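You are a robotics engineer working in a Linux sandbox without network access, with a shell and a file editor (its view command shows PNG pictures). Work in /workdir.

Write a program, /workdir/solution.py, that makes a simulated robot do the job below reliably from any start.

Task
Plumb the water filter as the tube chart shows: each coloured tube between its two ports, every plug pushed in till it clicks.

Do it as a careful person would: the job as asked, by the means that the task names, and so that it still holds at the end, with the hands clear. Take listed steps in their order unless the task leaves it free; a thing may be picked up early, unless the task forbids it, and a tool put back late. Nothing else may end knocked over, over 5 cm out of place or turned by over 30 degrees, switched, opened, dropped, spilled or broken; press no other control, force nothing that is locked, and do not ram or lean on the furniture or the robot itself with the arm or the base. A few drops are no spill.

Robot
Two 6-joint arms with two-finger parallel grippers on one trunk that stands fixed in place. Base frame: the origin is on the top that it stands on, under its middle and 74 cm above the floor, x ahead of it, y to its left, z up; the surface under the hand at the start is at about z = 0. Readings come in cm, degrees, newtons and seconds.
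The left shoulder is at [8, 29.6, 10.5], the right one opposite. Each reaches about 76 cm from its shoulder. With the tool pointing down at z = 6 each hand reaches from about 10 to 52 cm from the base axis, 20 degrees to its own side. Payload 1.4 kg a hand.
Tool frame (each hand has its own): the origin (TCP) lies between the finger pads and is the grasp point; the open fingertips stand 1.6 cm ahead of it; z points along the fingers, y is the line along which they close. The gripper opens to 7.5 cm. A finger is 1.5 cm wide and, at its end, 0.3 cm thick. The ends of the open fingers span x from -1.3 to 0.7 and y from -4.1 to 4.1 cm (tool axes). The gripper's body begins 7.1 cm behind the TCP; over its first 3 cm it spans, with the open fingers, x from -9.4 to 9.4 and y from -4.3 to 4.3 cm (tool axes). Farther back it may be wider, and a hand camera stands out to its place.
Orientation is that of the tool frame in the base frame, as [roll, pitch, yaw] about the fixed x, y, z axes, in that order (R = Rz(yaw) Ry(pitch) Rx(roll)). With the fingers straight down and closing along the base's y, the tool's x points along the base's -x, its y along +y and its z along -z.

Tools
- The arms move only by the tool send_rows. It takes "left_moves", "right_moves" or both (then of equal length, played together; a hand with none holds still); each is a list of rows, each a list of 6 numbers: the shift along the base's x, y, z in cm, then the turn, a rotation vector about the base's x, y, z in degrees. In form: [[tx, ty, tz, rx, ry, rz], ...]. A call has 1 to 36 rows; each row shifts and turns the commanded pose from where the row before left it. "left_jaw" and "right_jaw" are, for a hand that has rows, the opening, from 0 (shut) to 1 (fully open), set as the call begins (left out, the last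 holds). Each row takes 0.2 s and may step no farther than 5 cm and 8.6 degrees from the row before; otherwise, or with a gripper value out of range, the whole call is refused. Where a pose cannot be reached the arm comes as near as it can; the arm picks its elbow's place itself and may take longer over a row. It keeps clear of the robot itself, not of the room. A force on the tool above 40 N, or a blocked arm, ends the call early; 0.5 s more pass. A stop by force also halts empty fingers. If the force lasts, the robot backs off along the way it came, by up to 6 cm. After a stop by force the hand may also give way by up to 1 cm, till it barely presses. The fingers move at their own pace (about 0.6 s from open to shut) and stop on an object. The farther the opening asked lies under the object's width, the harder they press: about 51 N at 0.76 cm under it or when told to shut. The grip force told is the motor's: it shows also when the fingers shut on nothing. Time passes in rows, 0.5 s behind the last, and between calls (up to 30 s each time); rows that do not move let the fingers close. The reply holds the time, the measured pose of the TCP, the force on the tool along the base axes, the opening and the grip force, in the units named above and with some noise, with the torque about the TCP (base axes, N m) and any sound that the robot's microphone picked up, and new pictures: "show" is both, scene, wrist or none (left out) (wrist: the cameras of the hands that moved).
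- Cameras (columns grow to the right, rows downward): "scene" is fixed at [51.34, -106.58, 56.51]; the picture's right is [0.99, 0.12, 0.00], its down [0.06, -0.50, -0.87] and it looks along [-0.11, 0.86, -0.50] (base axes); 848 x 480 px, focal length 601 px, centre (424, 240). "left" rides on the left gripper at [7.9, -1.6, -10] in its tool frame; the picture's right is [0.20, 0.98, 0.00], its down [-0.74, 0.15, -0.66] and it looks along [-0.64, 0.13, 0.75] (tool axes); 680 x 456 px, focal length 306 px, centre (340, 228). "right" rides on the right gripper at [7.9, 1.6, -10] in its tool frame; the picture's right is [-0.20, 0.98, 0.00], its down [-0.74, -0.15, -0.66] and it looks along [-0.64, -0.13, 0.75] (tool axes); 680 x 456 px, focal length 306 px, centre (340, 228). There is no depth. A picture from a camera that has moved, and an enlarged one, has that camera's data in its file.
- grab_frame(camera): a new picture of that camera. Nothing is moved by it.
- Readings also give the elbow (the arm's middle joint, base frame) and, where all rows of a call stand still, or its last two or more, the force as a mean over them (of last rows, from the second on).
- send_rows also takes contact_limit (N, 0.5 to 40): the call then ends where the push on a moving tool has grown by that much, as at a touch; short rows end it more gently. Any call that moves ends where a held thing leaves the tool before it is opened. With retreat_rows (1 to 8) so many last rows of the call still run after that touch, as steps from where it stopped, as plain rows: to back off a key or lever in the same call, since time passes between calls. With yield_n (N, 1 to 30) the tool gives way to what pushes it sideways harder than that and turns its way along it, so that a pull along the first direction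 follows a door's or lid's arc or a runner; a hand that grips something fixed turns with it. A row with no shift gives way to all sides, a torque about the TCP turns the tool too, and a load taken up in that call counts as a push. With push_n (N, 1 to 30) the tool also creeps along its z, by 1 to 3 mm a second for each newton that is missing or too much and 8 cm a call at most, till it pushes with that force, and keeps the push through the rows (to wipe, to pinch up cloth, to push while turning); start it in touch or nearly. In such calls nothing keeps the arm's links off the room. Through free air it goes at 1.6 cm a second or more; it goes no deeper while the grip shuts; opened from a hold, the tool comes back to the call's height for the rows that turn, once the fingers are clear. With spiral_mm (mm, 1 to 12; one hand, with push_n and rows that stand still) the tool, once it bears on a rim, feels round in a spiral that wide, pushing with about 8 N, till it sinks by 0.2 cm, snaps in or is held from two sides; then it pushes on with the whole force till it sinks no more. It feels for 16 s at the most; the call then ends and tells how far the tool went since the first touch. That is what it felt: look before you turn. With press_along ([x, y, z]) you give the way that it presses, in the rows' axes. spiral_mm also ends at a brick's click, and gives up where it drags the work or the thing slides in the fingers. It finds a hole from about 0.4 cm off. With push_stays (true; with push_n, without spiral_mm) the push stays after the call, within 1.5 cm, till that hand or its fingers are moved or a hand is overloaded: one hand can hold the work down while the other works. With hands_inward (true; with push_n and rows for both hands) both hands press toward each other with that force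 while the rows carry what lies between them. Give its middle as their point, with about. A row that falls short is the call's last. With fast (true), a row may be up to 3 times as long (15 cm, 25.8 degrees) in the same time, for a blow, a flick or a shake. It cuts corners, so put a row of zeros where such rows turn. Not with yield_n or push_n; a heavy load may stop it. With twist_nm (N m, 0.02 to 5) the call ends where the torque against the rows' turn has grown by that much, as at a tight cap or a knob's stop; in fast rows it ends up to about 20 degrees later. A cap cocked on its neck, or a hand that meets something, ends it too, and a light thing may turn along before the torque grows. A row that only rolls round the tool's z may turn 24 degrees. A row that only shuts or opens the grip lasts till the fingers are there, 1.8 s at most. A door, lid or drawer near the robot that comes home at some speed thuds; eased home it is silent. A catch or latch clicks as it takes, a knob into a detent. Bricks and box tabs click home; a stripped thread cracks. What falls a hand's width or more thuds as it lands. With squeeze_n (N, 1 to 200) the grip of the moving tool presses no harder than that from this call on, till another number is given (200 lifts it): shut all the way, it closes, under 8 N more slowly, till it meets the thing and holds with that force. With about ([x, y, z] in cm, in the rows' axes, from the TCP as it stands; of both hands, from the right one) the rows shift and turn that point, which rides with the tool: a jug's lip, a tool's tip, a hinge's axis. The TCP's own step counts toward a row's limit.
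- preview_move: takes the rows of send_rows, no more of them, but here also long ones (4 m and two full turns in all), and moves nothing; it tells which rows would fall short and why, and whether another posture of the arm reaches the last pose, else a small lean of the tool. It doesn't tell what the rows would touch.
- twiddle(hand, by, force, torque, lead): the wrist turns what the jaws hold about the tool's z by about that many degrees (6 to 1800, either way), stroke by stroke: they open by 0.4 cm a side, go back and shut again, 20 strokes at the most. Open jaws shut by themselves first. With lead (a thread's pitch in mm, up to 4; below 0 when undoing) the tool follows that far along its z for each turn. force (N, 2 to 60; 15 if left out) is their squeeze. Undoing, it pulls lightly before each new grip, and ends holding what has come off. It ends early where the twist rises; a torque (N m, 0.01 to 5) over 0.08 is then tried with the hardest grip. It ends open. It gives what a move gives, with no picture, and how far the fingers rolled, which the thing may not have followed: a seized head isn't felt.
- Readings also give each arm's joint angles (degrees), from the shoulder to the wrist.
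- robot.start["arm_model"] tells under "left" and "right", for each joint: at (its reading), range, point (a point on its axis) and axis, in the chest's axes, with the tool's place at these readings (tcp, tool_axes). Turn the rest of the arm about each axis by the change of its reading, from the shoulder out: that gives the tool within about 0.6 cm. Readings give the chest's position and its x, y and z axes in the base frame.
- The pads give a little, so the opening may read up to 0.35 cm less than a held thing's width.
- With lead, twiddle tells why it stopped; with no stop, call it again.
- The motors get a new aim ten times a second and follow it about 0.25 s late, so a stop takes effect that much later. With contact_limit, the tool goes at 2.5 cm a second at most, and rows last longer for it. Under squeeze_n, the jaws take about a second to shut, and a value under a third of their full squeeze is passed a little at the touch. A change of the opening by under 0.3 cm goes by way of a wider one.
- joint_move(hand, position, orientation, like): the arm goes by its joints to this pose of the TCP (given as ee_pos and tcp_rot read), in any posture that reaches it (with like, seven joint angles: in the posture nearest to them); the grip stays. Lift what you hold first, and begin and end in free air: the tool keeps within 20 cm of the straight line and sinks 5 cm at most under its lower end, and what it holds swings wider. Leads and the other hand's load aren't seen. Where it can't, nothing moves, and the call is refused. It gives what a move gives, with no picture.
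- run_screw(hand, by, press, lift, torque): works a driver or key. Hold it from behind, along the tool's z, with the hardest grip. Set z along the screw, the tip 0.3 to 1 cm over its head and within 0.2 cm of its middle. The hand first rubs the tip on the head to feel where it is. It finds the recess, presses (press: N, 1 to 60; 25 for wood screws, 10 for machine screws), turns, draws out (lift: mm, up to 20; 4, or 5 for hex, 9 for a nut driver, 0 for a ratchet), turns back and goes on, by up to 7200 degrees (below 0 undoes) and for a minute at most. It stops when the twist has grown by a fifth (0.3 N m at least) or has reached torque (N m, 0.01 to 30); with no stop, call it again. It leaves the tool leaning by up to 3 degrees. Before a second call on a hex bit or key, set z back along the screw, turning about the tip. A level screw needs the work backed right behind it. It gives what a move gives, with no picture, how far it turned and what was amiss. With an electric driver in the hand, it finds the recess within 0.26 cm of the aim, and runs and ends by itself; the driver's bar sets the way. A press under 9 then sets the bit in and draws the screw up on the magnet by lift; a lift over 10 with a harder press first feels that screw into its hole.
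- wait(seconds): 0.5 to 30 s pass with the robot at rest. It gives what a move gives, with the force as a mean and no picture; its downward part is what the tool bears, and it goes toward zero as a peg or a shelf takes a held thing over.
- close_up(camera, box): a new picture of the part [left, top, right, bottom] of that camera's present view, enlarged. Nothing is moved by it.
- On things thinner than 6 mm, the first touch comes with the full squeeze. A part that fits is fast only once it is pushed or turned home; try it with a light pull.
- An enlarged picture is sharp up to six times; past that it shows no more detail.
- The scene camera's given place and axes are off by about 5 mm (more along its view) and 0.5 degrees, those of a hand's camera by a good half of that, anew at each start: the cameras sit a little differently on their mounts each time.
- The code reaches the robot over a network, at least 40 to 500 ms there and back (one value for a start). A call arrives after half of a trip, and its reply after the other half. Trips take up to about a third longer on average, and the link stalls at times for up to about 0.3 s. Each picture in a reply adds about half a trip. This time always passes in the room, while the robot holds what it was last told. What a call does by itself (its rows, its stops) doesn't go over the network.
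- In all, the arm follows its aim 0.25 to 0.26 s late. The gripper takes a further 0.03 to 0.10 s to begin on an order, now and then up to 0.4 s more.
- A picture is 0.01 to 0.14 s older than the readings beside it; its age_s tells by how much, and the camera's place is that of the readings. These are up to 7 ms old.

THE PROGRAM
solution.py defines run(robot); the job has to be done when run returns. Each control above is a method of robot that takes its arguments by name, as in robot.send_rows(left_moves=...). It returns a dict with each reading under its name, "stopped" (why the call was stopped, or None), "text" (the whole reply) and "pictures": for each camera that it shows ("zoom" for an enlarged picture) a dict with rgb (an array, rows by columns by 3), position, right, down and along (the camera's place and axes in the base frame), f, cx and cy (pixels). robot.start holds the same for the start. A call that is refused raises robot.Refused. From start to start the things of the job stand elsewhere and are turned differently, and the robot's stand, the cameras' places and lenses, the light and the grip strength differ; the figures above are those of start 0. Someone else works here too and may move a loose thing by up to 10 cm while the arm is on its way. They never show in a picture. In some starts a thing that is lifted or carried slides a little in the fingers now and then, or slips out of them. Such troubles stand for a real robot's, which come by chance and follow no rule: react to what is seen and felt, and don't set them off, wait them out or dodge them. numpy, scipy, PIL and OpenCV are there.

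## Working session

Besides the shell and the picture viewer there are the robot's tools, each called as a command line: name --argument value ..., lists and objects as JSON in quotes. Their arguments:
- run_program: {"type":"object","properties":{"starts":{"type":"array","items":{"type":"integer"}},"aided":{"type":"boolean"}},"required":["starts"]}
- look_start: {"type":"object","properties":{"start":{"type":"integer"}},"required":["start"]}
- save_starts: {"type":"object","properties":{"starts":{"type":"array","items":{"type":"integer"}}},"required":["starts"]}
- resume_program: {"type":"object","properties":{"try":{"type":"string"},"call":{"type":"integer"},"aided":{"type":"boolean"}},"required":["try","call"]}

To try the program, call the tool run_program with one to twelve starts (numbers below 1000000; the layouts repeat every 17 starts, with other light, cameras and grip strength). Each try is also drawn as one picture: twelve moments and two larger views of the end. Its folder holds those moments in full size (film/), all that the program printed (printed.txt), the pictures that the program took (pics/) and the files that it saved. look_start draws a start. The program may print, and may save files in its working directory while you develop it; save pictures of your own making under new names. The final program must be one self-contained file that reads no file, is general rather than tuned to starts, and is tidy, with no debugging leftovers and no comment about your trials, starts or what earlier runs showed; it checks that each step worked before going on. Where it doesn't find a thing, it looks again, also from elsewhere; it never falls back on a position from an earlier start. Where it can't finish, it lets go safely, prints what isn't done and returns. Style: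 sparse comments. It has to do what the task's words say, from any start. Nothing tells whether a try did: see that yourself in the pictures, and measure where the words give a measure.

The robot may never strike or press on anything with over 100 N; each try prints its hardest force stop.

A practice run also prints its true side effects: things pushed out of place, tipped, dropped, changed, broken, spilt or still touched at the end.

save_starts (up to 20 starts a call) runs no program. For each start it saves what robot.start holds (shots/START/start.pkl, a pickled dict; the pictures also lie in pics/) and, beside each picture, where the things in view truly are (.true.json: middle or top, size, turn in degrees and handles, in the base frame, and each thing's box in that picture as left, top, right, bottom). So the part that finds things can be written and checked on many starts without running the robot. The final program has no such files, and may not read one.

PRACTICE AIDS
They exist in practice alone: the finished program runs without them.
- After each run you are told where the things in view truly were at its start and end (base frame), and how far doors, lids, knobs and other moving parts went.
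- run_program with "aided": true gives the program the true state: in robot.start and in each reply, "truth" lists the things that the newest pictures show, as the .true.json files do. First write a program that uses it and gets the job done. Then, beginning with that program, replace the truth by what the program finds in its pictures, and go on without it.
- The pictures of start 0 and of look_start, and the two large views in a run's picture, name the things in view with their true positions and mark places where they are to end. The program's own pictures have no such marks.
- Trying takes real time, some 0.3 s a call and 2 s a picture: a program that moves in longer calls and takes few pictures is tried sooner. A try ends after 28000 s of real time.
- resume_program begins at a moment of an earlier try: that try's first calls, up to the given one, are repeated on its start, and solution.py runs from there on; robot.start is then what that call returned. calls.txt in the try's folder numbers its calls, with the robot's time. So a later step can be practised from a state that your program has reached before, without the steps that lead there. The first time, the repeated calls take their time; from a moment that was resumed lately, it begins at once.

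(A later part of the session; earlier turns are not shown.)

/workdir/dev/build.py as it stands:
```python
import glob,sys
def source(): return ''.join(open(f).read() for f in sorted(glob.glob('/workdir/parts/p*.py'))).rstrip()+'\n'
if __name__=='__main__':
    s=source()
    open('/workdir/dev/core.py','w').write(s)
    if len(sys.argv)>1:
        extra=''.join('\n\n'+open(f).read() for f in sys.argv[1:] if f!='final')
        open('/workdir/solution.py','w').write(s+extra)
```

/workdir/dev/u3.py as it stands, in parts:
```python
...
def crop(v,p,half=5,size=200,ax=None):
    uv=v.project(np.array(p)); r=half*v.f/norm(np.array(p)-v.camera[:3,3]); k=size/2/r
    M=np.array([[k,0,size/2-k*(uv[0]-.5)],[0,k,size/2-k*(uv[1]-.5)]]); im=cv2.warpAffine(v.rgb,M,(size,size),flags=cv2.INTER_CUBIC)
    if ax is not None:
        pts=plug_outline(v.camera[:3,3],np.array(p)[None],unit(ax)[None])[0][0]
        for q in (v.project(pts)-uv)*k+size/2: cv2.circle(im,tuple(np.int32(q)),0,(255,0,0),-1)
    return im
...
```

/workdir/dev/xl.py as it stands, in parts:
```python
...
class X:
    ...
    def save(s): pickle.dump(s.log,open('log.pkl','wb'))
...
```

run_program --starts '[85,86,87,88,89,90,91,92,93,94,95,96]'

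```text
start 85: the program ran to its end; ended at 1136 s after 461 calls; force stops 0; side effects: none; picture: runs/035_start85/film.png
truly, at the start (base frame, cm): red tube middle [57.6, -50.6, 0.4]; red tube plug middle [50.1, -45.1, 0.8], turned 41.0 degrees; red tube plug middle [54.3, -41.9, 0.8], turned -147.0 degrees; orange tube middle [17.2, 17.8, 0.4]; orange tube plug middle [20.6, 8.3, 0.8], turned -156.0 degrees; orange tube plug middle [24.8, 11.3, 0.8], turned 46.0 degrees; yellow tube middle [48.8, -55.0, 0.4]; yellow tube plug middle [40.8, -48.8, 0.8], turned 42.0 degrees; yellow tube plug middle [44.9, -45.7, 0.8], turned -147.0 degrees; green tube middle [-7.3, -6.5, 0.4]; black tube middle [70.3, -37.0, 0.4]; black tube plug middle [60.6, -33.7, 0.8], turned 61.0 degrees; black tube plug middle [63.5, -29.4, 0.8], turned -128.0 degrees; tube chart middle [50.1, -3.6, 13.3], turned -52.0 degrees; water filter unit middle [29.2, -25.1, 3.0], turned -47.0 degrees
truly, at the end (base frame, cm): red tube middle [20.8, -13.8, 15.2]; red tube plug middle [13.5, -15.7, 6.9], turned -33.0 degrees; red tube plug middle [27.8, -11.3, 6.9], turned -37.0 degrees; orange tube middle [24.2, -19.9, 15.7]; orange tube plug middle [32.5, -16.4, 6.9], turned 142.0 degrees; orange tube plug middle [15.5, -22.9, 6.9], turned 135.0 degrees; yellow tube middle [29.0, -25.0, 15.7]; yellow tube plug middle [20.3, -28.0, 6.9], turned -57.0 degrees; yellow tube plug middle [37.3, -21.5, 6.9], turned -50.0 degrees; green tube middle [34.1, -30.4, 15.8]; green tube plug middle [42.8, -27.3, 6.9], turned 123.0 degrees; green tube plug middle [25.1, -33.1, 6.9], turned 114.0 degrees; blue tube middle [35.3, -40.5, 13.7]; blue tube plug middle [38.7, -40.3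, 6.9], turned 110.0 degrees; blue tube plug middle [31.9, -40.3, 6.9], turned 98.0 degrees; black tube middle [38.4, -35.0, 15.8]
green tube: no free way
All tubes are plugged in.

start 86: the program ran to its end; ended at 1078 s after 524 calls; force stops 0; side effects: none; picture: runs/035_start86/film.png
truly, at the start (base frame, cm): red tube middle [36.5, -65.4, 0.4]; red tube plug middle [36.1, -56.1, 0.8], turned -10.0 degrees; red tube plug middle [41.2, -57.4, 0.8], turned 162.0 degrees; orange tube middle [49.8, 8.9, 0.4]; orange tube plug middle [48.7, -1.1, 0.8], turned 179.0 degrees; orange tube plug middle [53.9, -0.3, 0.8], turned 20.0 degrees; yellow tube middle [14.9, -55.6, 0.4]; yellow tube plug middle [12.7, -45.7, 0.8], turned 2.0 degrees; yellow tube plug middle [17.9, -46.0, 0.8], turned 173.0 degrees; green tube middle [27.5, 10.5, 0.4]; green tube plug middle [25.0, 0.6, 0.8], turned 175.0 degrees; green tube plug middle [30.2, 0.6, 0.8], turned 7.0 degrees; blue tube middle [37.5, 10.2, 0.5]; blue tube plug middle [33.7, 4.0, 0.8], turned 166.0 degrees; blue tube plug middle [38.8, 3.0, 0.8], turned -6.0 degrees; black tube middle [47.5, -66.6, 0.4]
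truly, at the end (base frame, cm): red tube middle [41.1, -13.5, 15.3]; red tube plug middle [47.0, -18.0, 6.9], turned 76.0 degrees; red tube plug middle [34.9, -9.4, 6.9], turned 88.0 degrees; orange tube middle [38.3, -19.9, 15.8]; orange tube plug middle [30.4, -15.4, 6.9], turned -102.0 degrees; orange tube plug middle [45.9, -24.9, 6.9], turned -110.0 degrees; yellow tube middle [37.2, -26.8, 15.7]; yellow tube plug middle [44.8, -31.8, 6.9], turned 65.0 degrees; yellow tube plug middle [29.3, -22.3, 6.9], turned 69.0 degrees; green tube middle [36.0, -34.1, 15.8]; green tube plug middle [28.1, -29.2, 6.9], turned -129.0 degrees; green tube plug middle [43.5, -39.7, 6.9], turned -127.0 degrees; blue tube middle [28.8, -41.5, 13.7]; blue tube plug middle [26.5, -38.9, 6.9], turned -149.0 degrees; blue tube plug middle [30.7, -44.3, 6.9], turned -142.0 degrees; black tube middle [35.0, -40.4, 15.8]
All tubes are plugged in.

start 87: the program ran to its end; ended at 870 s after 418 calls; force stops 0; side effects: none; picture: runs/035_start87/film.png
truly, at the start (base frame, cm): red tube middle [38.3, -61.5, 0.4]; red tube plug middle [33.8, -53.3, 0.8], turned 16.0 degrees; red tube plug middle [38.9, -52.2, 0.8], turned -172.0 degrees; orange tube middle [46.1, 9.3, 0.4]; orange tube plug middle [49.5, -0.2, 0.8], turned 16.0 degrees; yellow tube middle [18.7, -61.7, 0.4]; yellow tube plug middle [15.3, -52.2, 0.8], turned 10.0 degrees; yellow tube plug middle [20.4, -51.7, 0.8], turned -179.0 degrees; green tube middle [21.2, 10.5, 0.4]; green tube plug middle [17.5, 0.9, 0.8], turned 168.0 degrees; green tube plug middle [22.7, 0.4, 0.8], turned 0.0 degrees; blue tube middle [34.9, 6.3, 0.5]; black tube middle [53.3, -59.7, 0.4]; black tube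 plug middle [51.9, -49.5, 0.8], turned -2.0 degrees; black tube plug middle [57.1, -50.2, 0.8], turned 169.0 degrees; water filter unit middle [33.9, -26.4, 3.0], turned -94.0 degrees
truly, at the end (base frame, cm): red tube middle [36.6, -12.0, 15.3]; red tube plug middle [43.0, -15.9, 6.9], turned 85.0 degrees; red tube plug middle [30.1, -8.5, 6.9], turned 100.0 degrees; orange tube middle [34.4, -18.7, 15.7]; orange tube plug middle [26.2, -14.9, 6.9], turned -94.0 degrees; orange tube plug middle [42.6, -22.9, 6.9], turned -103.0 degrees; yellow tube middle [33.9, -25.7, 15.7]; yellow tube plug middle [42.1, -29.9, 6.9], turned 66.0 degrees; yellow tube plug middle [25.7, -21.9, 6.9], turned 86.0 degrees; green tube middle [33.5, -33.1, 15.8]; green tube plug middle [25.3, -28.8, 6.9], turned -117.0 degrees; green tube plug middle [41.6, -37.9, 6.9], turned -124.0 degrees; blue tube middle [27.1, -41.0, 13.7]; blue tube plug middle [24.6, -38.7, 6.9], turned -143.0 degrees; blue tube plug middle [29.3, -43.7, 6.9], turned -144.0 degrees; black tube middle [33.2, -39.3, 15.8]
All tubes are plugged in.

start 88: the program ran to its end; ended at 1207 s after 557 calls; force stops 0; side effects: none; picture: runs/035_start88/film.png
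truly, at the start (base frame, cm): red tube middle [65.0, -42.4, 0.4]; red tube plug middle [57.7, -36.6, 0.8], turned 39.0 degrees; red tube plug middle [61.9, -33.6, 0.8], turned -149.0 degrees; orange tube middle [24.5, 25.5, 0.4]; orange tube plug middle [26.4, 15.6, 0.8], turned -165.0 degrees; orange tube plug middle [31.0, 17.9, 0.8], turned 37.0 degrees; yellow tube middle [55.7, -52.8, 0.4]; yellow tube plug middle [48.7, -45.5, 0.8], turned 33.0 degrees; yellow tube plug middle [53.3, -43.0, 0.8], turned -156.0 degrees; green tube middle [6.7, 6.1, 0.4]; green tube plug middle [9.6, -3.8, 0.8], turned -154.0 degrees; blue tube middle [16.1, 10.8, 0.5]; blue tube plug middle [19.8, 4.5, 0.8], turned -133.0 degrees; blue tube plug middle [23.0, 8.6, 0.8], turned 55.0 degrees; black tube middle [75.1, -32.0, 0.4]; black tube plug middle [65.0, -30.2, 0.8], turned 70.0 degrees
truly, at the end (base frame, cm): red tube middle [28.4, -5.9, 15.2]; red tube plug middle [20.9, -7.5, 6.9], turned 10.0 degrees; red tube plug middle [35.3, -3.6, 6.9], turned -24.0 degrees; orange tube middle [31.6, -12.2, 15.7]; orange tube plug middle [40.0, -8.8, 6.9], turned 138.0 degrees; orange tube plug middle [22.7, -14.8, 6.9], turned 161.0 degrees; yellow tube middle [36.2, -17.3, 15.7]; yellow tube plug middle [27.4, -20.0, 6.9], turned -35.0 degrees; yellow tube plug middle [44.6, -14.1, 6.9], turned -36.0 degrees; green tube middle [41.1, -23.0, 15.8]; green tube plug middle [49.9, -20.1, 6.9], turned 130.0 degrees; green tube plug middle [32.0, -25.3, 6.9], turned 131.0 degrees; blue tube middle [42.0, -32.6, 13.7]; blue tube plug middle [38.5, -32.7, 6.9], turned -118.0 degrees; blue tube plug middle [45.3, -32.9, 6.9], turned -109.0 degrees; black tube middle [45.3, -27.8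, 15.8]
orange tube: its plug did not go in
red tube: the arm was stopped on its way
All tubes are plugged in.

start 89: the program ran to its end; ended at 931 s after 403 calls; force stops 0; side effects: none; picture: runs/035_start89/film.png
truly, at the start (base frame, cm): red tube middle [37.4, -65.8, 0.4]; red tube plug middle [33.8, -57.2, 0.8], turned 10.0 degrees; red tube plug middle [39.0, -56.6, 0.8], turned -178.0 degrees; orange tube middle [47.0, 11.6, 0.4]; orange tube plug middle [46.1, 1.6, 0.8], turned 180.0 degrees; orange tube plug middle [51.2, 2.5, 0.8], turned 21.0 degrees; yellow tube middle [19.6, -54.6, 0.4]; yellow tube plug middle [15.1, -45.6, 0.8], turned 16.0 degrees; yellow tube plug middle [20.2, -44.5, 0.8], turned -173.0 degrees; green tube middle [16.1, 5.1, 0.4]; green tube plug middle [15.9, -5.1, 0.8], turned -171.0 degrees; green tube plug middle [21.0, -3.8, 0.8], turned 20.0 degrees; blue tube middle [34.2, 8.2, 0.5]; blue tube plug middle [33.8, 0.9, 0.8], turned -167.0 degrees; blue tube plug middle [38.8, 2.5, 0.8], turned 21.0 degrees; black tube middle [49.6, -66.0, 0.4]
truly, at the end (base frame, cm): red tube middle [40.1, -12.5, 15.3]; red tube plug middle [46.8, -15.8, 6.9], turned 81.0 degrees; red tube plug middle [33.3, -9.6, 6.9], turned 94.0 degrees; orange tube middle [38.5, -19.2, 15.8]; orange tube plug middle [29.9, -16.3, 6.9], turned -98.0 degrees; orange tube plug middle [47.0, -22.8, 6.9], turned -100.0 degrees; yellow tube middle [38.7, -26.3, 15.7]; yellow tube plug middle [47.1, -29.8, 6.9], turned 73.0 degrees; yellow tube plug middle [30.1, -23.3, 6.9], turned 81.0 degrees; green tube middle [38.9, -33.8, 15.8]; green tube plug middle [30.3, -30.3, 6.9], turned -118.0 degrees; green tube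 plug middle [47.3, -37.8, 6.9], turned -128.0 degrees; blue tube middle [33.2, -42.2, 13.7]; blue tube plug middle [30.5, -40.2, 6.9], turned -147.0 degrees; blue tube plug middle [35.6, -44.7, 6.9], turned -148.0 degrees; black tube middle [39.2, -40.0, 15.8]
All tubes are plugged in.

start 90: the program ran to its end; ended at 933 s after 450 calls; force stops 0; side effects: none; picture: runs/035_start90/film.png
truly, at the start (base frame, cm): red tube middle [37.0, -66.4, 0.4]; red tube plug middle [34.4, -57.5, 0.8], turned 3.0 degrees; red tube plug middle [39.6, -57.5, 0.8], turned 175.0 degrees; orange tube middle [46.5, 13.5, 0.4]; orange tube plug middle [44.1, 3.7, 0.8], turned 171.0 degrees; orange tube plug middle [49.3, 3.8, 0.8], turned 12.0 degrees; yellow tube middle [23.9, -66.6, 0.4]; yellow tube plug middle [22.2, -56.7, 0.8], turned -1.0 degrees; yellow tube plug middle [27.4, -57.2, 0.8], turned 170.0 degrees; green tube middle [29.6, 11.4, 0.4]; green tube plug middle [23.6, 3.1, 0.8], turned 154.0 degrees; green tube plug middle [28.5, 1.2, 0.8], turned -15.0 degrees; blue tube middle [39.2, 8.2, 0.5]; blue tube plug middle [38.9, 0.9, 0.8], turned -20.0 degrees; black tube middle [46.7, -66.7, 0.4]; black tube plug middle [42.9, -57.2, 0.8], turned 12.0 degrees
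truly, at the end (base frame, cm): red tube middle [39.2, -13.6, 15.3]; red tube plug middle [45.4, -17.7, 6.9], turned 84.0 degrees; red tube plug middle [32.7, -10.1, 6.9], turned 83.0 degrees; orange tube middle [36.8, -20.3, 15.8]; orange tube plug middle [28.6, -16.3, 6.9], turned -96.0 degrees; orange tube plug middle [44.8, -24.7, 6.9], turned -105.0 degrees; yellow tube middle [36.2, -27.2, 15.7]; yellow tube plug middle [44.2, -31.7, 6.9], turned 65.0 degrees; yellow tube plug middle [28.0, -23.3, 6.9], turned 65.0 degrees; green tube middle [35.6, -34.7, 15.9]; green tube plug middle [27.4, -30.3, 7.0], turned -121.0 degrees; green tube plug middle [43.5, -39.7, 6.9], turned -124.0 degrees; blue tube middle [29.0, -42.5, 13.7]; blue tube plug middle [26.5, -40.1, 6.9], turned -156.0 degrees; blue tube plug middle [31.0, -45.2, 6.9], turned -154.0 degrees; black tube middle [35.2, -40.9, 15.8]
All tubes are plugged in.

start 91: the program ran to its end; ended at 809 s after 407 calls; force stops 0; side effects: none; picture: runs/035_start91/film.png
truly, at the start (base frame, cm): red tube middle [63.7, -44.1, 0.4]; red tube plug middle [57.8, -36.9, 0.8], turned 27.0 degrees; red tube plug middle [62.5, -34.9, 0.8], turned -161.0 degrees; orange tube middle [19.0, 16.0, 0.4]; orange tube plug middle [27.2, 10.1, 0.8], turned -122.0 degrees; orange tube plug middle [29.0, 14.9, 0.8], turned 80.0 degrees; yellow tube middle [57.5, -49.3, 0.4]; yellow tube plug middle [49.5, -43.2, 0.8], turned 42.0 degrees; yellow tube plug middle [53.6, -40.0, 0.8], turned -147.0 degrees; green tube middle [9.6, 2.0, 0.6]; green tube plug middle [4.9, -7.0, 0.7], turned 168.0 degrees; green tube plug middle [9.4, -8.1, 0.7], turned 165.0 degrees; blue tube middle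 [13.3, 2.4, 0.8]; blue tube plug middle [20.0, -0.7, 0.8], turned 60.0 degrees; blue tube plug middle [20.2, 4.7, 0.8], turned 90.0 degrees; black tube middle [74.6, -31.2, 0.4]
truly, at the end (base frame, cm): red tube middle [32.0, -2.1, 15.2]; red tube plug middle [24.8, -4.6, 6.9], turned -3.0 degrees; red tube plug middle [38.7, 1.0, 6.9], turned -22.0 degrees; orange tube middle [35.9, -7.9, 15.7]; orange tube plug middle [43.9, -3.7, 6.9], turned 152.0 degrees; orange tube plug middle [27.4, -11.6, 6.9], turned 159.0 degrees; yellow tube middle [41.0, -12.7, 15.7]; yellow tube plug middle [49.0, -8.5, 6.9], turned -35.0 degrees; green tube middle [46.6, -17.7, 15.8]; green tube plug middle [55.0, -13.8, 6.9], turned 140.0 degrees; green tube plug middle [37.8, -21.0, 6.9], turned 145.0 degrees; blue tube middle [48.4, -27.7, 13.7]; blue tube plug middle [51.8, -27.1, 6.9], turned 72.0 degrees; blue tube plug middle [45.0, -27.6, 6.9], turned 68.0 degrees; black tube middle [51.1, -21.3, 15.8]; black tube plug middle [59.9, -18.3, 6.9], turned 73.0 degrees
black tube: the arm was stopped on its way
All tubes are plugged in.

start 92: the program ran to its end; ended at 967 s after 454 calls; force stops 0; side effects: none; picture: runs/035_start92/film.png
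truly, at the start (base frame, cm): red tube middle [66.7, -41.0, 0.4]; red tube plug middle [58.7, -36.1, 0.8], turned 46.0 degrees; red tube plug middle [62.6, -32.6, 0.8], turned -142.0 degrees; orange tube middle [21.3, 21.0, 0.4]; orange tube plug middle [27.0, 12.6, 0.8], turned -141.0 degrees; orange tube plug middle [30.4, 16.5, 0.8], turned 60.0 degrees; yellow tube middle [61.2, -48.3, 0.4]; yellow tube plug middle [51.6, -45.1, 0.8], turned 61.0 degrees; yellow tube plug middle [54.5, -40.7, 0.8], turned -128.0 degrees; green tube middle [4.8, 9.8, 0.4]; green tube plug middle [8.6, 0.3, 0.8], turned -149.0 degrees; green tube plug middle [12.7, 3.4, 0.8], turned 43.0 degrees; blue tube middle [15.0, 10.3, 0.5]; black tube middle [75.0, -34.0, 0.4]; black tube plug middle [67.7, -26.8, 0.8], turned 36.0 degrees; black tube plug middle [72.1, -24.2, 0.8], turned -154.0 degrees
truly, at the end (base frame, cm): red tube middle [25.5, -7.9, 15.2]; red tube plug middle [18.6, -10.9, 6.9], turned 7.0 degrees; red tube plug middle [31.9, -4.3, 6.9], turned -20.0 degrees; orange tube middle [29.9, -13.4, 15.7]; orange tube plug middle [37.5, -8.6, 7.0], turned 152.0 degrees; orange tube plug middle [21.7, -17.7, 6.9], turned 165.0 degrees; yellow tube middle [35.4, -17.7, 15.7]; yellow tube plug middle [27.2, -22.0, 6.9], turned -34.0 degrees; yellow tube plug middle [43.0, -12.8, 6.9], turned -39.0 degrees; green tube middle [41.3, -22.2, 15.8]; green tube plug middle [49.4, -17.7, 6.9], turned 131.0 degrees; green tube plug middle [32.8, -26.2, 6.9], turned 126.0 degrees; blue tube middle [44.0, -31.5, 13.7]; blue tube plug middle [40.6, -32.3, 6.9], turned -117.0 degrees; blue tube plug middle [47.3, -31.3, 6.9], turned -115.0 degrees; black tube middle [46.3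, -26.1, 15.8]
All tubes are plugged in.

start 93: the program ran to its end; ended at 984 s after 455 calls; force stops 0; side effects: none; picture: runs/035_start93/film.png
truly, at the start (base frame, cm): red tube middle [40.2, -66.8, 0.4]; red tube plug middle [34.9, -59.2, 0.8], turned 22.0 degrees; red tube plug middle [39.8, -57.6, 0.8], turned -166.0 degrees; orange tube middle [48.2, 7.4, 0.4]; orange tube plug middle [44.4, -1.9, 0.8], turned 163.0 degrees; orange tube plug middle [49.6, -2.5, 0.8], turned 4.0 degrees; yellow tube middle [15.4, -61.5, 0.4]; yellow tube plug middle [16.8, -51.5, 0.8], turned -19.0 degrees; yellow tube plug middle [21.6, -53.5, 0.8], turned 152.0 degrees; green tube middle [13.9, -4.3, 0.4]; green tube plug middle [14.1, -14.5, 0.8], turned -169.0 degrees; green tube plug middle [19.1, -13.0, 0.8], turned 22.0 degrees; blue tube middle [40.4, 7.1, 0.5]; blue tube plug middle [34.9, 2.4, 0.8], turned 147.0 degrees; blue tube plug middle [39.4, -0.1, 0.8], turned -25.0 degrees; black tube middle [54.2, -66.1, 0.4]
truly, at the end (base frame, cm): red tube middle [39.9, -14.1, 15.3]; red tube plug middle [46.4, -17.6, 6.9], turned 77.0 degrees; red tube plug middle [33.2, -10.9, 6.9], turned 95.0 degrees; orange tube middle [38.1, -20.7, 15.8]; orange tube plug middle [29.6, -17.4, 6.9], turned -109.0 degrees; orange tube plug middle [46.3, -24.6, 6.9], turned -107.0 degrees; yellow tube middle [38.0, -27.7, 15.7]; yellow tube plug middle [46.2, -31.6, 6.9], turned 72.0 degrees; yellow tube plug middle [29.5, -24.4, 6.9], turned 70.0 degrees; green tube middle [37.9, -35.0, 15.8]; green tube plug middle [29.3, -31.4, 6.9], turned -157.0 degrees; green tube plug middle [46.0, -39.6, 7.0], turned -132.0 degrees; blue tube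 middle [31.8, -43.5, 13.7]; blue tube plug middle [29.1, -41.3, 6.9], turned -151.0 degrees; blue tube plug middle [34.0, -46.0, 6.9], turned -146.0 degrees; black tube middle [37.9, -41.4, 15.8]
All tubes are plugged in.

start 94: the program ran to its end; ended at 970 s after 457 calls; force stops 0; side effects: none; picture: runs/035_start94/film.png
truly, at the start (base frame, cm): red tube middle [67.9, -39.8, 1.0]; red tube plug middle [58.9, -37.4, 0.8], turned -101.0 degrees; red tube plug middle [61.0, -33.8, 0.7], turned -115.0 degrees; orange tube middle [29.5, 25.4, 0.4]; orange tube plug middle [30.2, 15.4, 0.8], turned -171.0 degrees; orange tube plug middle [35.1, 17.1, 0.8], turned 30.0 degrees; yellow tube middle [55.6, -53.0, 0.4]; yellow tube plug middle [51.1, -43.9, 0.8], turned 16.0 degrees; yellow tube plug middle [56.2, -42.9, 0.8], turned -173.0 degrees; green tube middle [10.1, 8.4, 0.4]; green tube plug middle [15.5, -0.3, 0.8], turned 23.0 degrees; blue tube middle [20.5, 13.8, 0.5]; blue tube plug middle [22.4, 6.8, 0.8], turned -148.0 degrees; black tube middle [72.5, -36.6, 0.6]; black tube plug middle [65.9, -29.0, 0.8], turned -124.0 degrees; black tube plug middle [69.5, -26.8, 0.7], turned -149.0 degrees
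truly, at the end (base frame, cm): red tube middle [26.1, -6.2, 15.2]; red tube plug middle [33.1, -3.4, 6.9], turned 158.0 degrees; red tube plug middle [19.3, -9.0, 6.9], turned -179.0 degrees; orange tube middle [30.4, -12.4, 15.7]; orange tube plug middle [38.4, -8.1, 6.9], turned 148.0 degrees; orange tube plug middle [21.9, -16.0, 6.9], turned 162.0 degrees; yellow tube middle [35.6, -17.0, 15.7]; yellow tube plug middle [27.2, -20.7, 6.9], turned -34.0 degrees; yellow tube plug middle [43.6, -12.7, 6.9], turned -41.0 degrees; green tube middle [41.2, -22.0, 15.8]; green tube plug middle [49.5, -18.0, 6.9], turned 126.0 degrees; green tube plug middle [32.4, -25.3, 6.9], turned 128.0 degrees; blue tube middle [43.2, -31.4, 13.7]; blue tube plug middle [39.8, -31.9, 6.9], turned -123.0 degrees; blue tube plug middle [46.5, -31.4, 6.9], turned -117.0 degrees; black tube middle [45.9, -26.2, 15.8]
All tubes are plugged in.

start 95: the program ran to its end; ended at 893 s after 452 calls; force stops 0; side effects: none; picture: runs/035_start95/film.png
truly, at the start (base frame, cm): red tube middle [39.7, -66.7, 0.4]; red tube plug middle [34.5, -58.9, 0.8], turned 21.0 degrees; red tube plug middle [39.5, -57.4, 0.8], turned -167.0 degrees; orange tube middle [44.9, 12.6, 0.4]; orange tube plug middle [44.4, 2.5, 0.8], turned -178.0 degrees; orange tube plug middle [49.5, 3.6, 0.8], turned 24.0 degrees; yellow tube middle [21.2, -58.7, 0.4]; yellow tube plug middle [15.2, -50.6, 0.8], turned 26.0 degrees; yellow tube plug middle [20.0, -48.7, 0.8], turned -163.0 degrees; green tube middle [26.0, 13.5, 0.6]; green tube plug middle [26.0, 3.2, 0.8], turned -166.0 degrees; green tube plug middle [30.8, 4.6, 0.8], turned -113.0 degrees; blue tube middle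 [31.7, 4.7, 0.5]; blue tube plug middle [30.6, -2.5, 0.8], turned -170.0 degrees; blue tube plug middle [35.7, -1.4, 0.8], turned 99.0 degrees; black tube middle [47.8, -67.3, 0.4]
truly, at the end (base frame, cm): red tube middle [38.8, -13.9, 15.3]; red tube plug middle [45.5, -17.2, 6.9], turned 81.0 degrees; orange tube middle [37.4, -20.8, 15.8]; orange tube plug middle [28.7, -18.0, 6.9], turned -98.0 degrees; orange tube plug middle [45.9, -24.2, 6.9], turned -97.0 degrees; yellow tube middle [37.8, -27.7, 15.7]; yellow tube plug middle [46.2, -31.1, 6.9], turned 75.0 degrees; yellow tube plug middle [29.1, -25.0, 6.9], turned 71.0 degrees; green tube middle [38.1, -35.3, 15.8]; green tube plug middle [29.4, -32.0, 6.9], turned -119.0 degrees; green tube plug middle [46.6, -39.1, 6.9], turned -127.0 degrees; blue tube middle [32.6, -44.0, 13.7]; blue tube plug middle [29.8, -41.9, 6.9], turned -151.0 degrees; blue tube plug middle [35.0, -46.3, 6.9], turned -158.0 degrees; black tube middle [38.6, -41.6, 15.8]; black tube plug middle [47.0, -45.7, 6.9], turned 39.0 degrees
All tubes are plugged in.

start 96: the program ran to its end; ended at 936 s after 450 calls; force stops 0; side effects: none; picture: runs/035_start96/film.png
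truly, at the start (base frame, cm): red tube middle [64.6, -44.1, 0.4]; red tube plug middle [55.7, -41.4, 0.8], turned 61.0 degrees; red tube plug middle [58.6, -37.1, 0.8], turned -128.0 degrees; orange tube middle [26.2, 21.8, 0.4]; orange tube plug middle [29.1, 12.1, 0.8], turned -159.0 degrees; orange tube plug middle [33.5, 14.8, 0.8], turned 42.0 degrees; yellow tube middle [42.2, -50.8, 0.4]; yellow tube plug middle [32.1, -51.3, 0.8], turned 82.0 degrees; yellow tube plug middle [33.2, -46.2, 0.8], turned -107.0 degrees; green tube middle [6.4, 4.0, 0.4]; green tube plug middle [7.4, -6.2, 0.8], turned -165.0 degrees; green tube plug middle [12.3, -4.3, 0.8], turned 27.0 degrees; blue tube middle [11.8, 11.4, 0.5]; blue tube plug middle [13.8, 4.4, 0.8], turned -147.0 degrees; blue tube plug middle [18.0, 7.5, 0.8], turned 41.0 degrees; black tube middle [72.2, -33.4, 0.4]
truly, at the end (base frame, cm): red tube middle [28.4, -3.9, 15.2]; red tube plug middle [21.0, -6.1, 6.9], turned 14.0 degrees; red tube plug middle [35.1, -1.0, 6.9], turned -25.0 degrees; orange tube middle [32.0, -9.9, 15.7]; orange tube plug middle [40.1, -5.9, 6.9], turned 143.0 degrees; orange tube plug middle [23.3, -13.2, 6.9], turned 158.0 degrees; yellow tube middle [37.0, -14.7, 15.7]; yellow tube plug middle [28.4, -18.1, 6.9], turned -35.0 degrees; yellow tube plug middle [45.1, -10.8, 6.9], turned -38.0 degrees; green tube middle [42.3, -19.9, 15.8]; green tube plug middle [50.9, -16.3, 6.9], turned 133.0 degrees; green tube plug middle [33.4, -22.9, 6.9], turned 128.0 degrees; blue tube middle [44.0, -29.9, 13.7]; blue tube plug middle [47.3, -29.5, 6.9], turned 114.0 degrees; blue tube plug middle [40.5, -29.9, 6.9], turned 117.0 degrees; black tube middle [47.7, -25.3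, 15.3]
blue tube: the arm was stopped on its way
black tube: the hand was stopped
All tubes are plugged in.
```

```bash
cd /workdir; cp solution.py dev/solution_035.py; ls runs/035_start96 runs/035_start96/film; head -5 runs/035_start96/calls.txt | cut -c1-250; for s in 85 86 87 88 89 90 91 92 93 94 95 96; do echo == $s; grep -iE "stop|thud|pop|left the" runs/035_start$s/calls.txt | cut -c1-260; done
```

```text
runs/035_start96:
calls.txt
film
film.png
pics
printed.txt
solution.py

runs/035_start96/film:
00_0s.png
01_36s.png
02_80s.png
03_126s.png
04_163s.png
05_228s.png
06_294s.png
07_410s.png
08_507s.png
09_707s.png
10_828s.png
11_936s.png
1 3.5 s send_rows
2 6.8 s send_rows
3 12.2 s send_rows
4 12.4 s grab_frame
5 15.4 s send_rows
== 85
== 86
== 87
== 88
== 89
== 90
== 91
== 92
== 93
== 94
== 95
== 96
```

View /workdir/runs/035_start96/film.png

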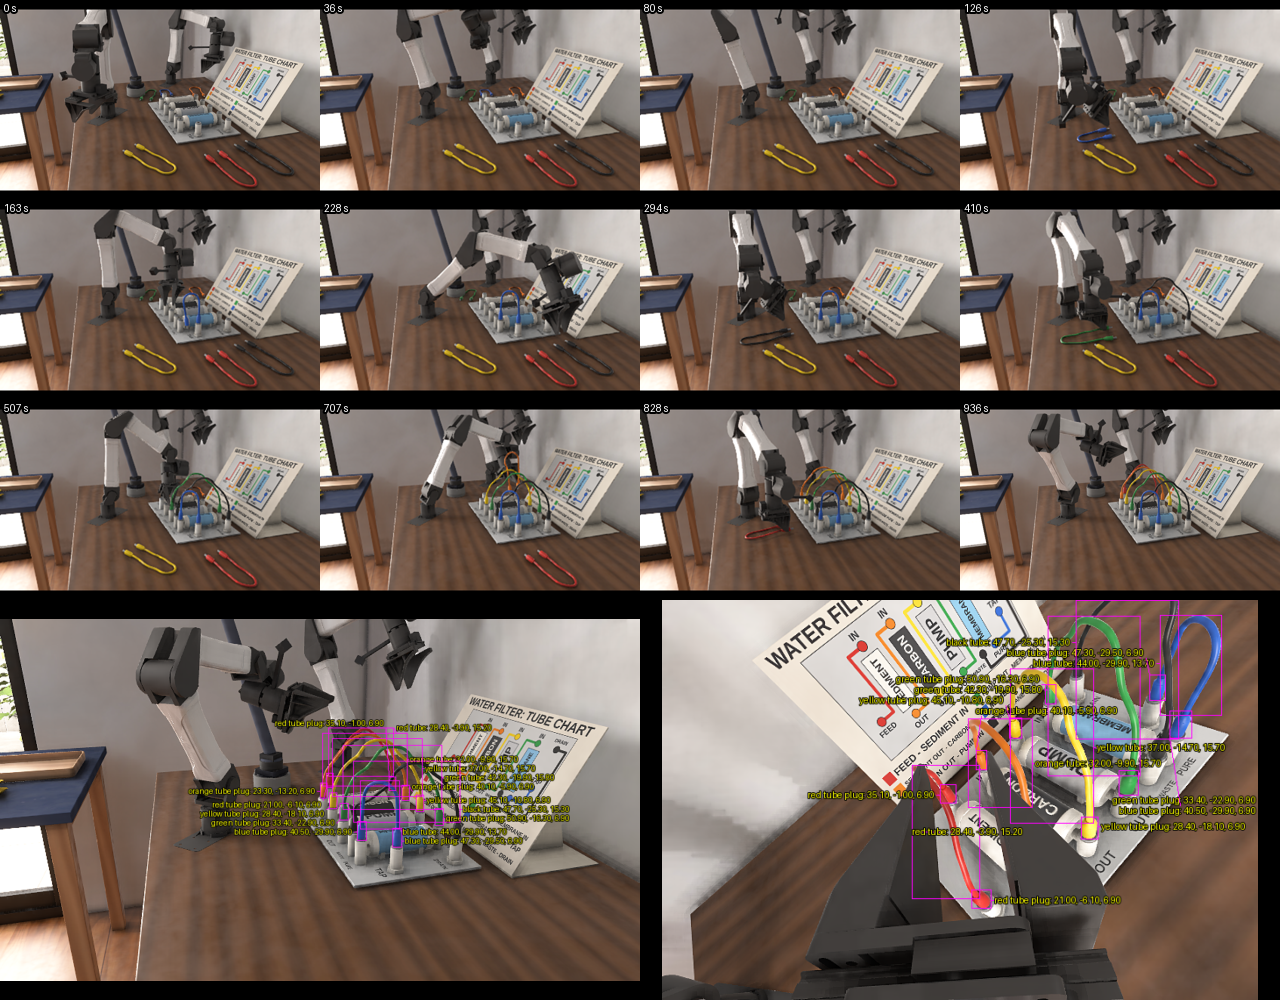

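```bash
cd /workdir; ls runs/035_start96/pics | grep png | tr '\n' ' '; python3 - <<'E'
from PIL import Image
import glob
d='/workdir/runs/035_start96/'
a=Image.open(d+'film/11_936s.png'); print(a.size)
p=sorted(glob.glob(d+'pics/*.png'))
im=Image.new('RGB',(1360,456+600))
im.paste(Image.open(p[-1]),(0,0)); im.paste(Image.open(p[-2]),(680,0))
w,h=a.size
im.paste(a.crop((int(w*.47),int(h*.28),int(w*.78),int(h*.76))).resize((680,600),Image.LANCZOS),(0,456))
b=Image.open(d+'film/07_410s.png'); im.paste(b.crop((int(w*.47),int(h*.28),int(w*.78),int(h*.76))).resize((680,600),Image.LANCZOS),(680,456))
im.save('/workdir/pics/b96.png')
E
```

```text
000_left.png 000_right.png 000_scene.png 006_right.png 008_right.png 011_right.png 014_right.png 017_right.png 019_right.png 022_right.png 025_right.png 028_right.png 039_right.png 041_right.png 044_right.png 059_right.png 062_right.png 069_right.png 070_zoom.png 083_right.png 086_right.png 090_right.png 096_right.png 098_right.png 099_zoom.png 112_right.png 114_right.png 122_right.png 124_right.png 140_right.png 143_right.png 156_right.png 159_right.png 165_right.png 167_zoom.png 169_right.png 180_right.png 187_right.png 190_right.png 192_right.png 197_right.png 199_right.png 200_zoom.png 212_right.png 215_right.png 228_right.png 230_right.png 237_right.png 238_zoom.png 240_right.png 254_right.png 261_right.png 264_right.png 266_right.png 272_right.png 273_zoom.png 284_right.png 286_right.png 299_right.png 301_right.png 311_right.png 312_zoom.png 314_right.png 320_right.png 328_right.png 330_right.png 332_right.png 337_right.png 338_zoom.png 350_right.png 353_right.png 367_right.png 369_right.png 378_right.png 379_zoom.png 381_right.png 387_right.png 394_right.png 396_right.png 398_right.png 404_right.png 405_zoom.png 416_right.png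 418_right.png 432_right.png 434_right.png 447_right.png 449_right.png 456_right.png 457_zoom.png 459_right.png 466_right.png 473_right.png 475_right.png 477_right.png 484_right.png 485_zoom.png 499_right.png 501_right.png (640, 400)
```

View /workdir/pics/b96.png

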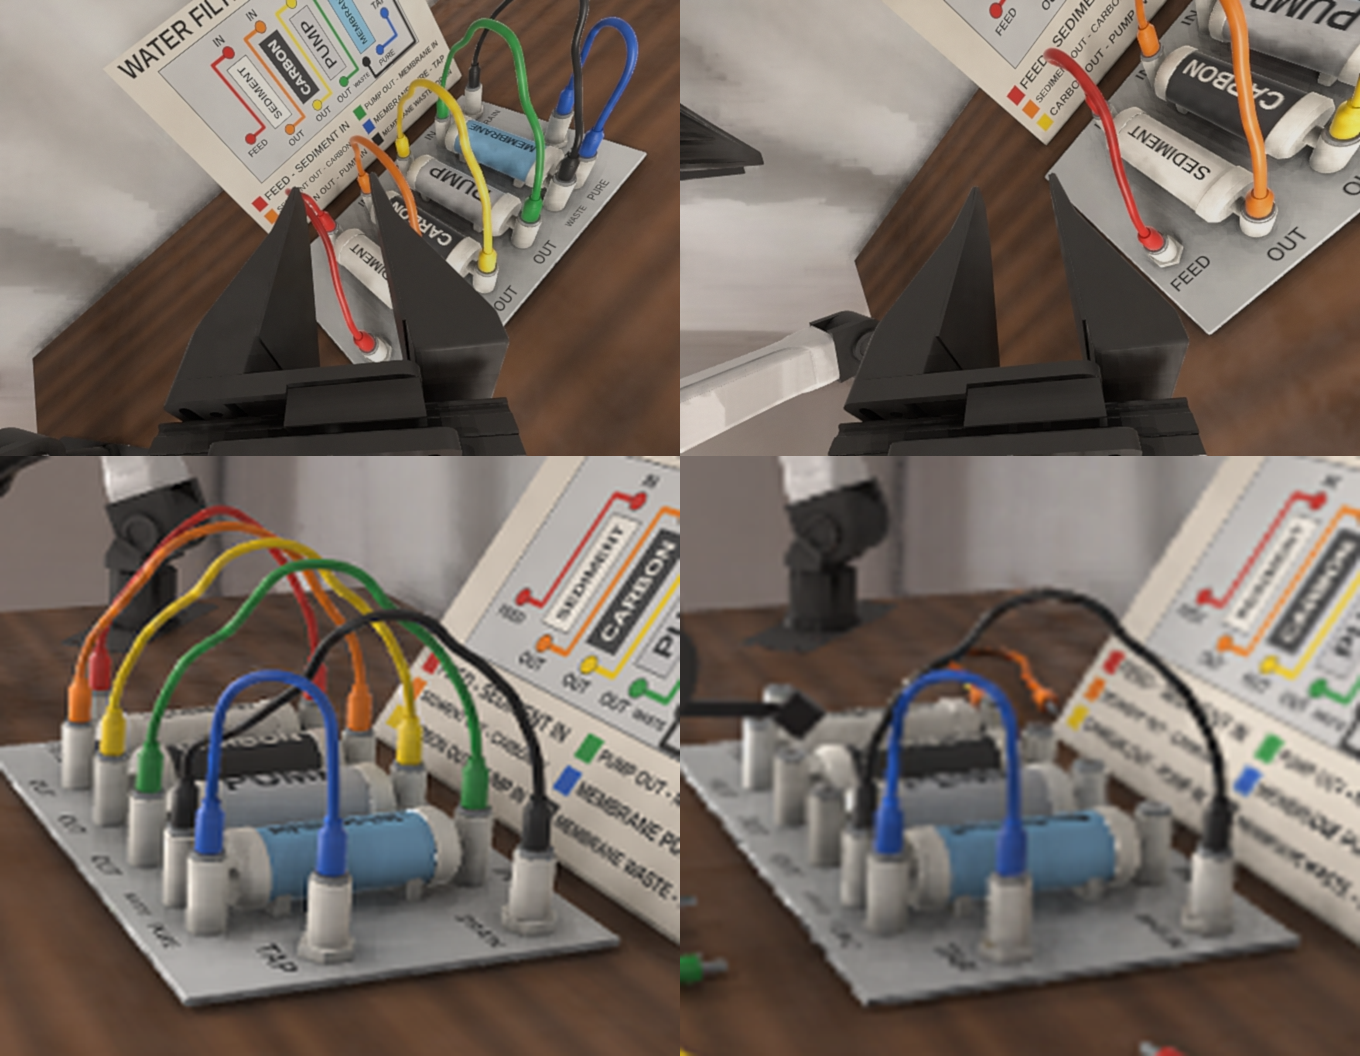

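```bash
cd /workdir/dev; cat plan.json; python3 build.py wrap.py
```

```text
{}
```

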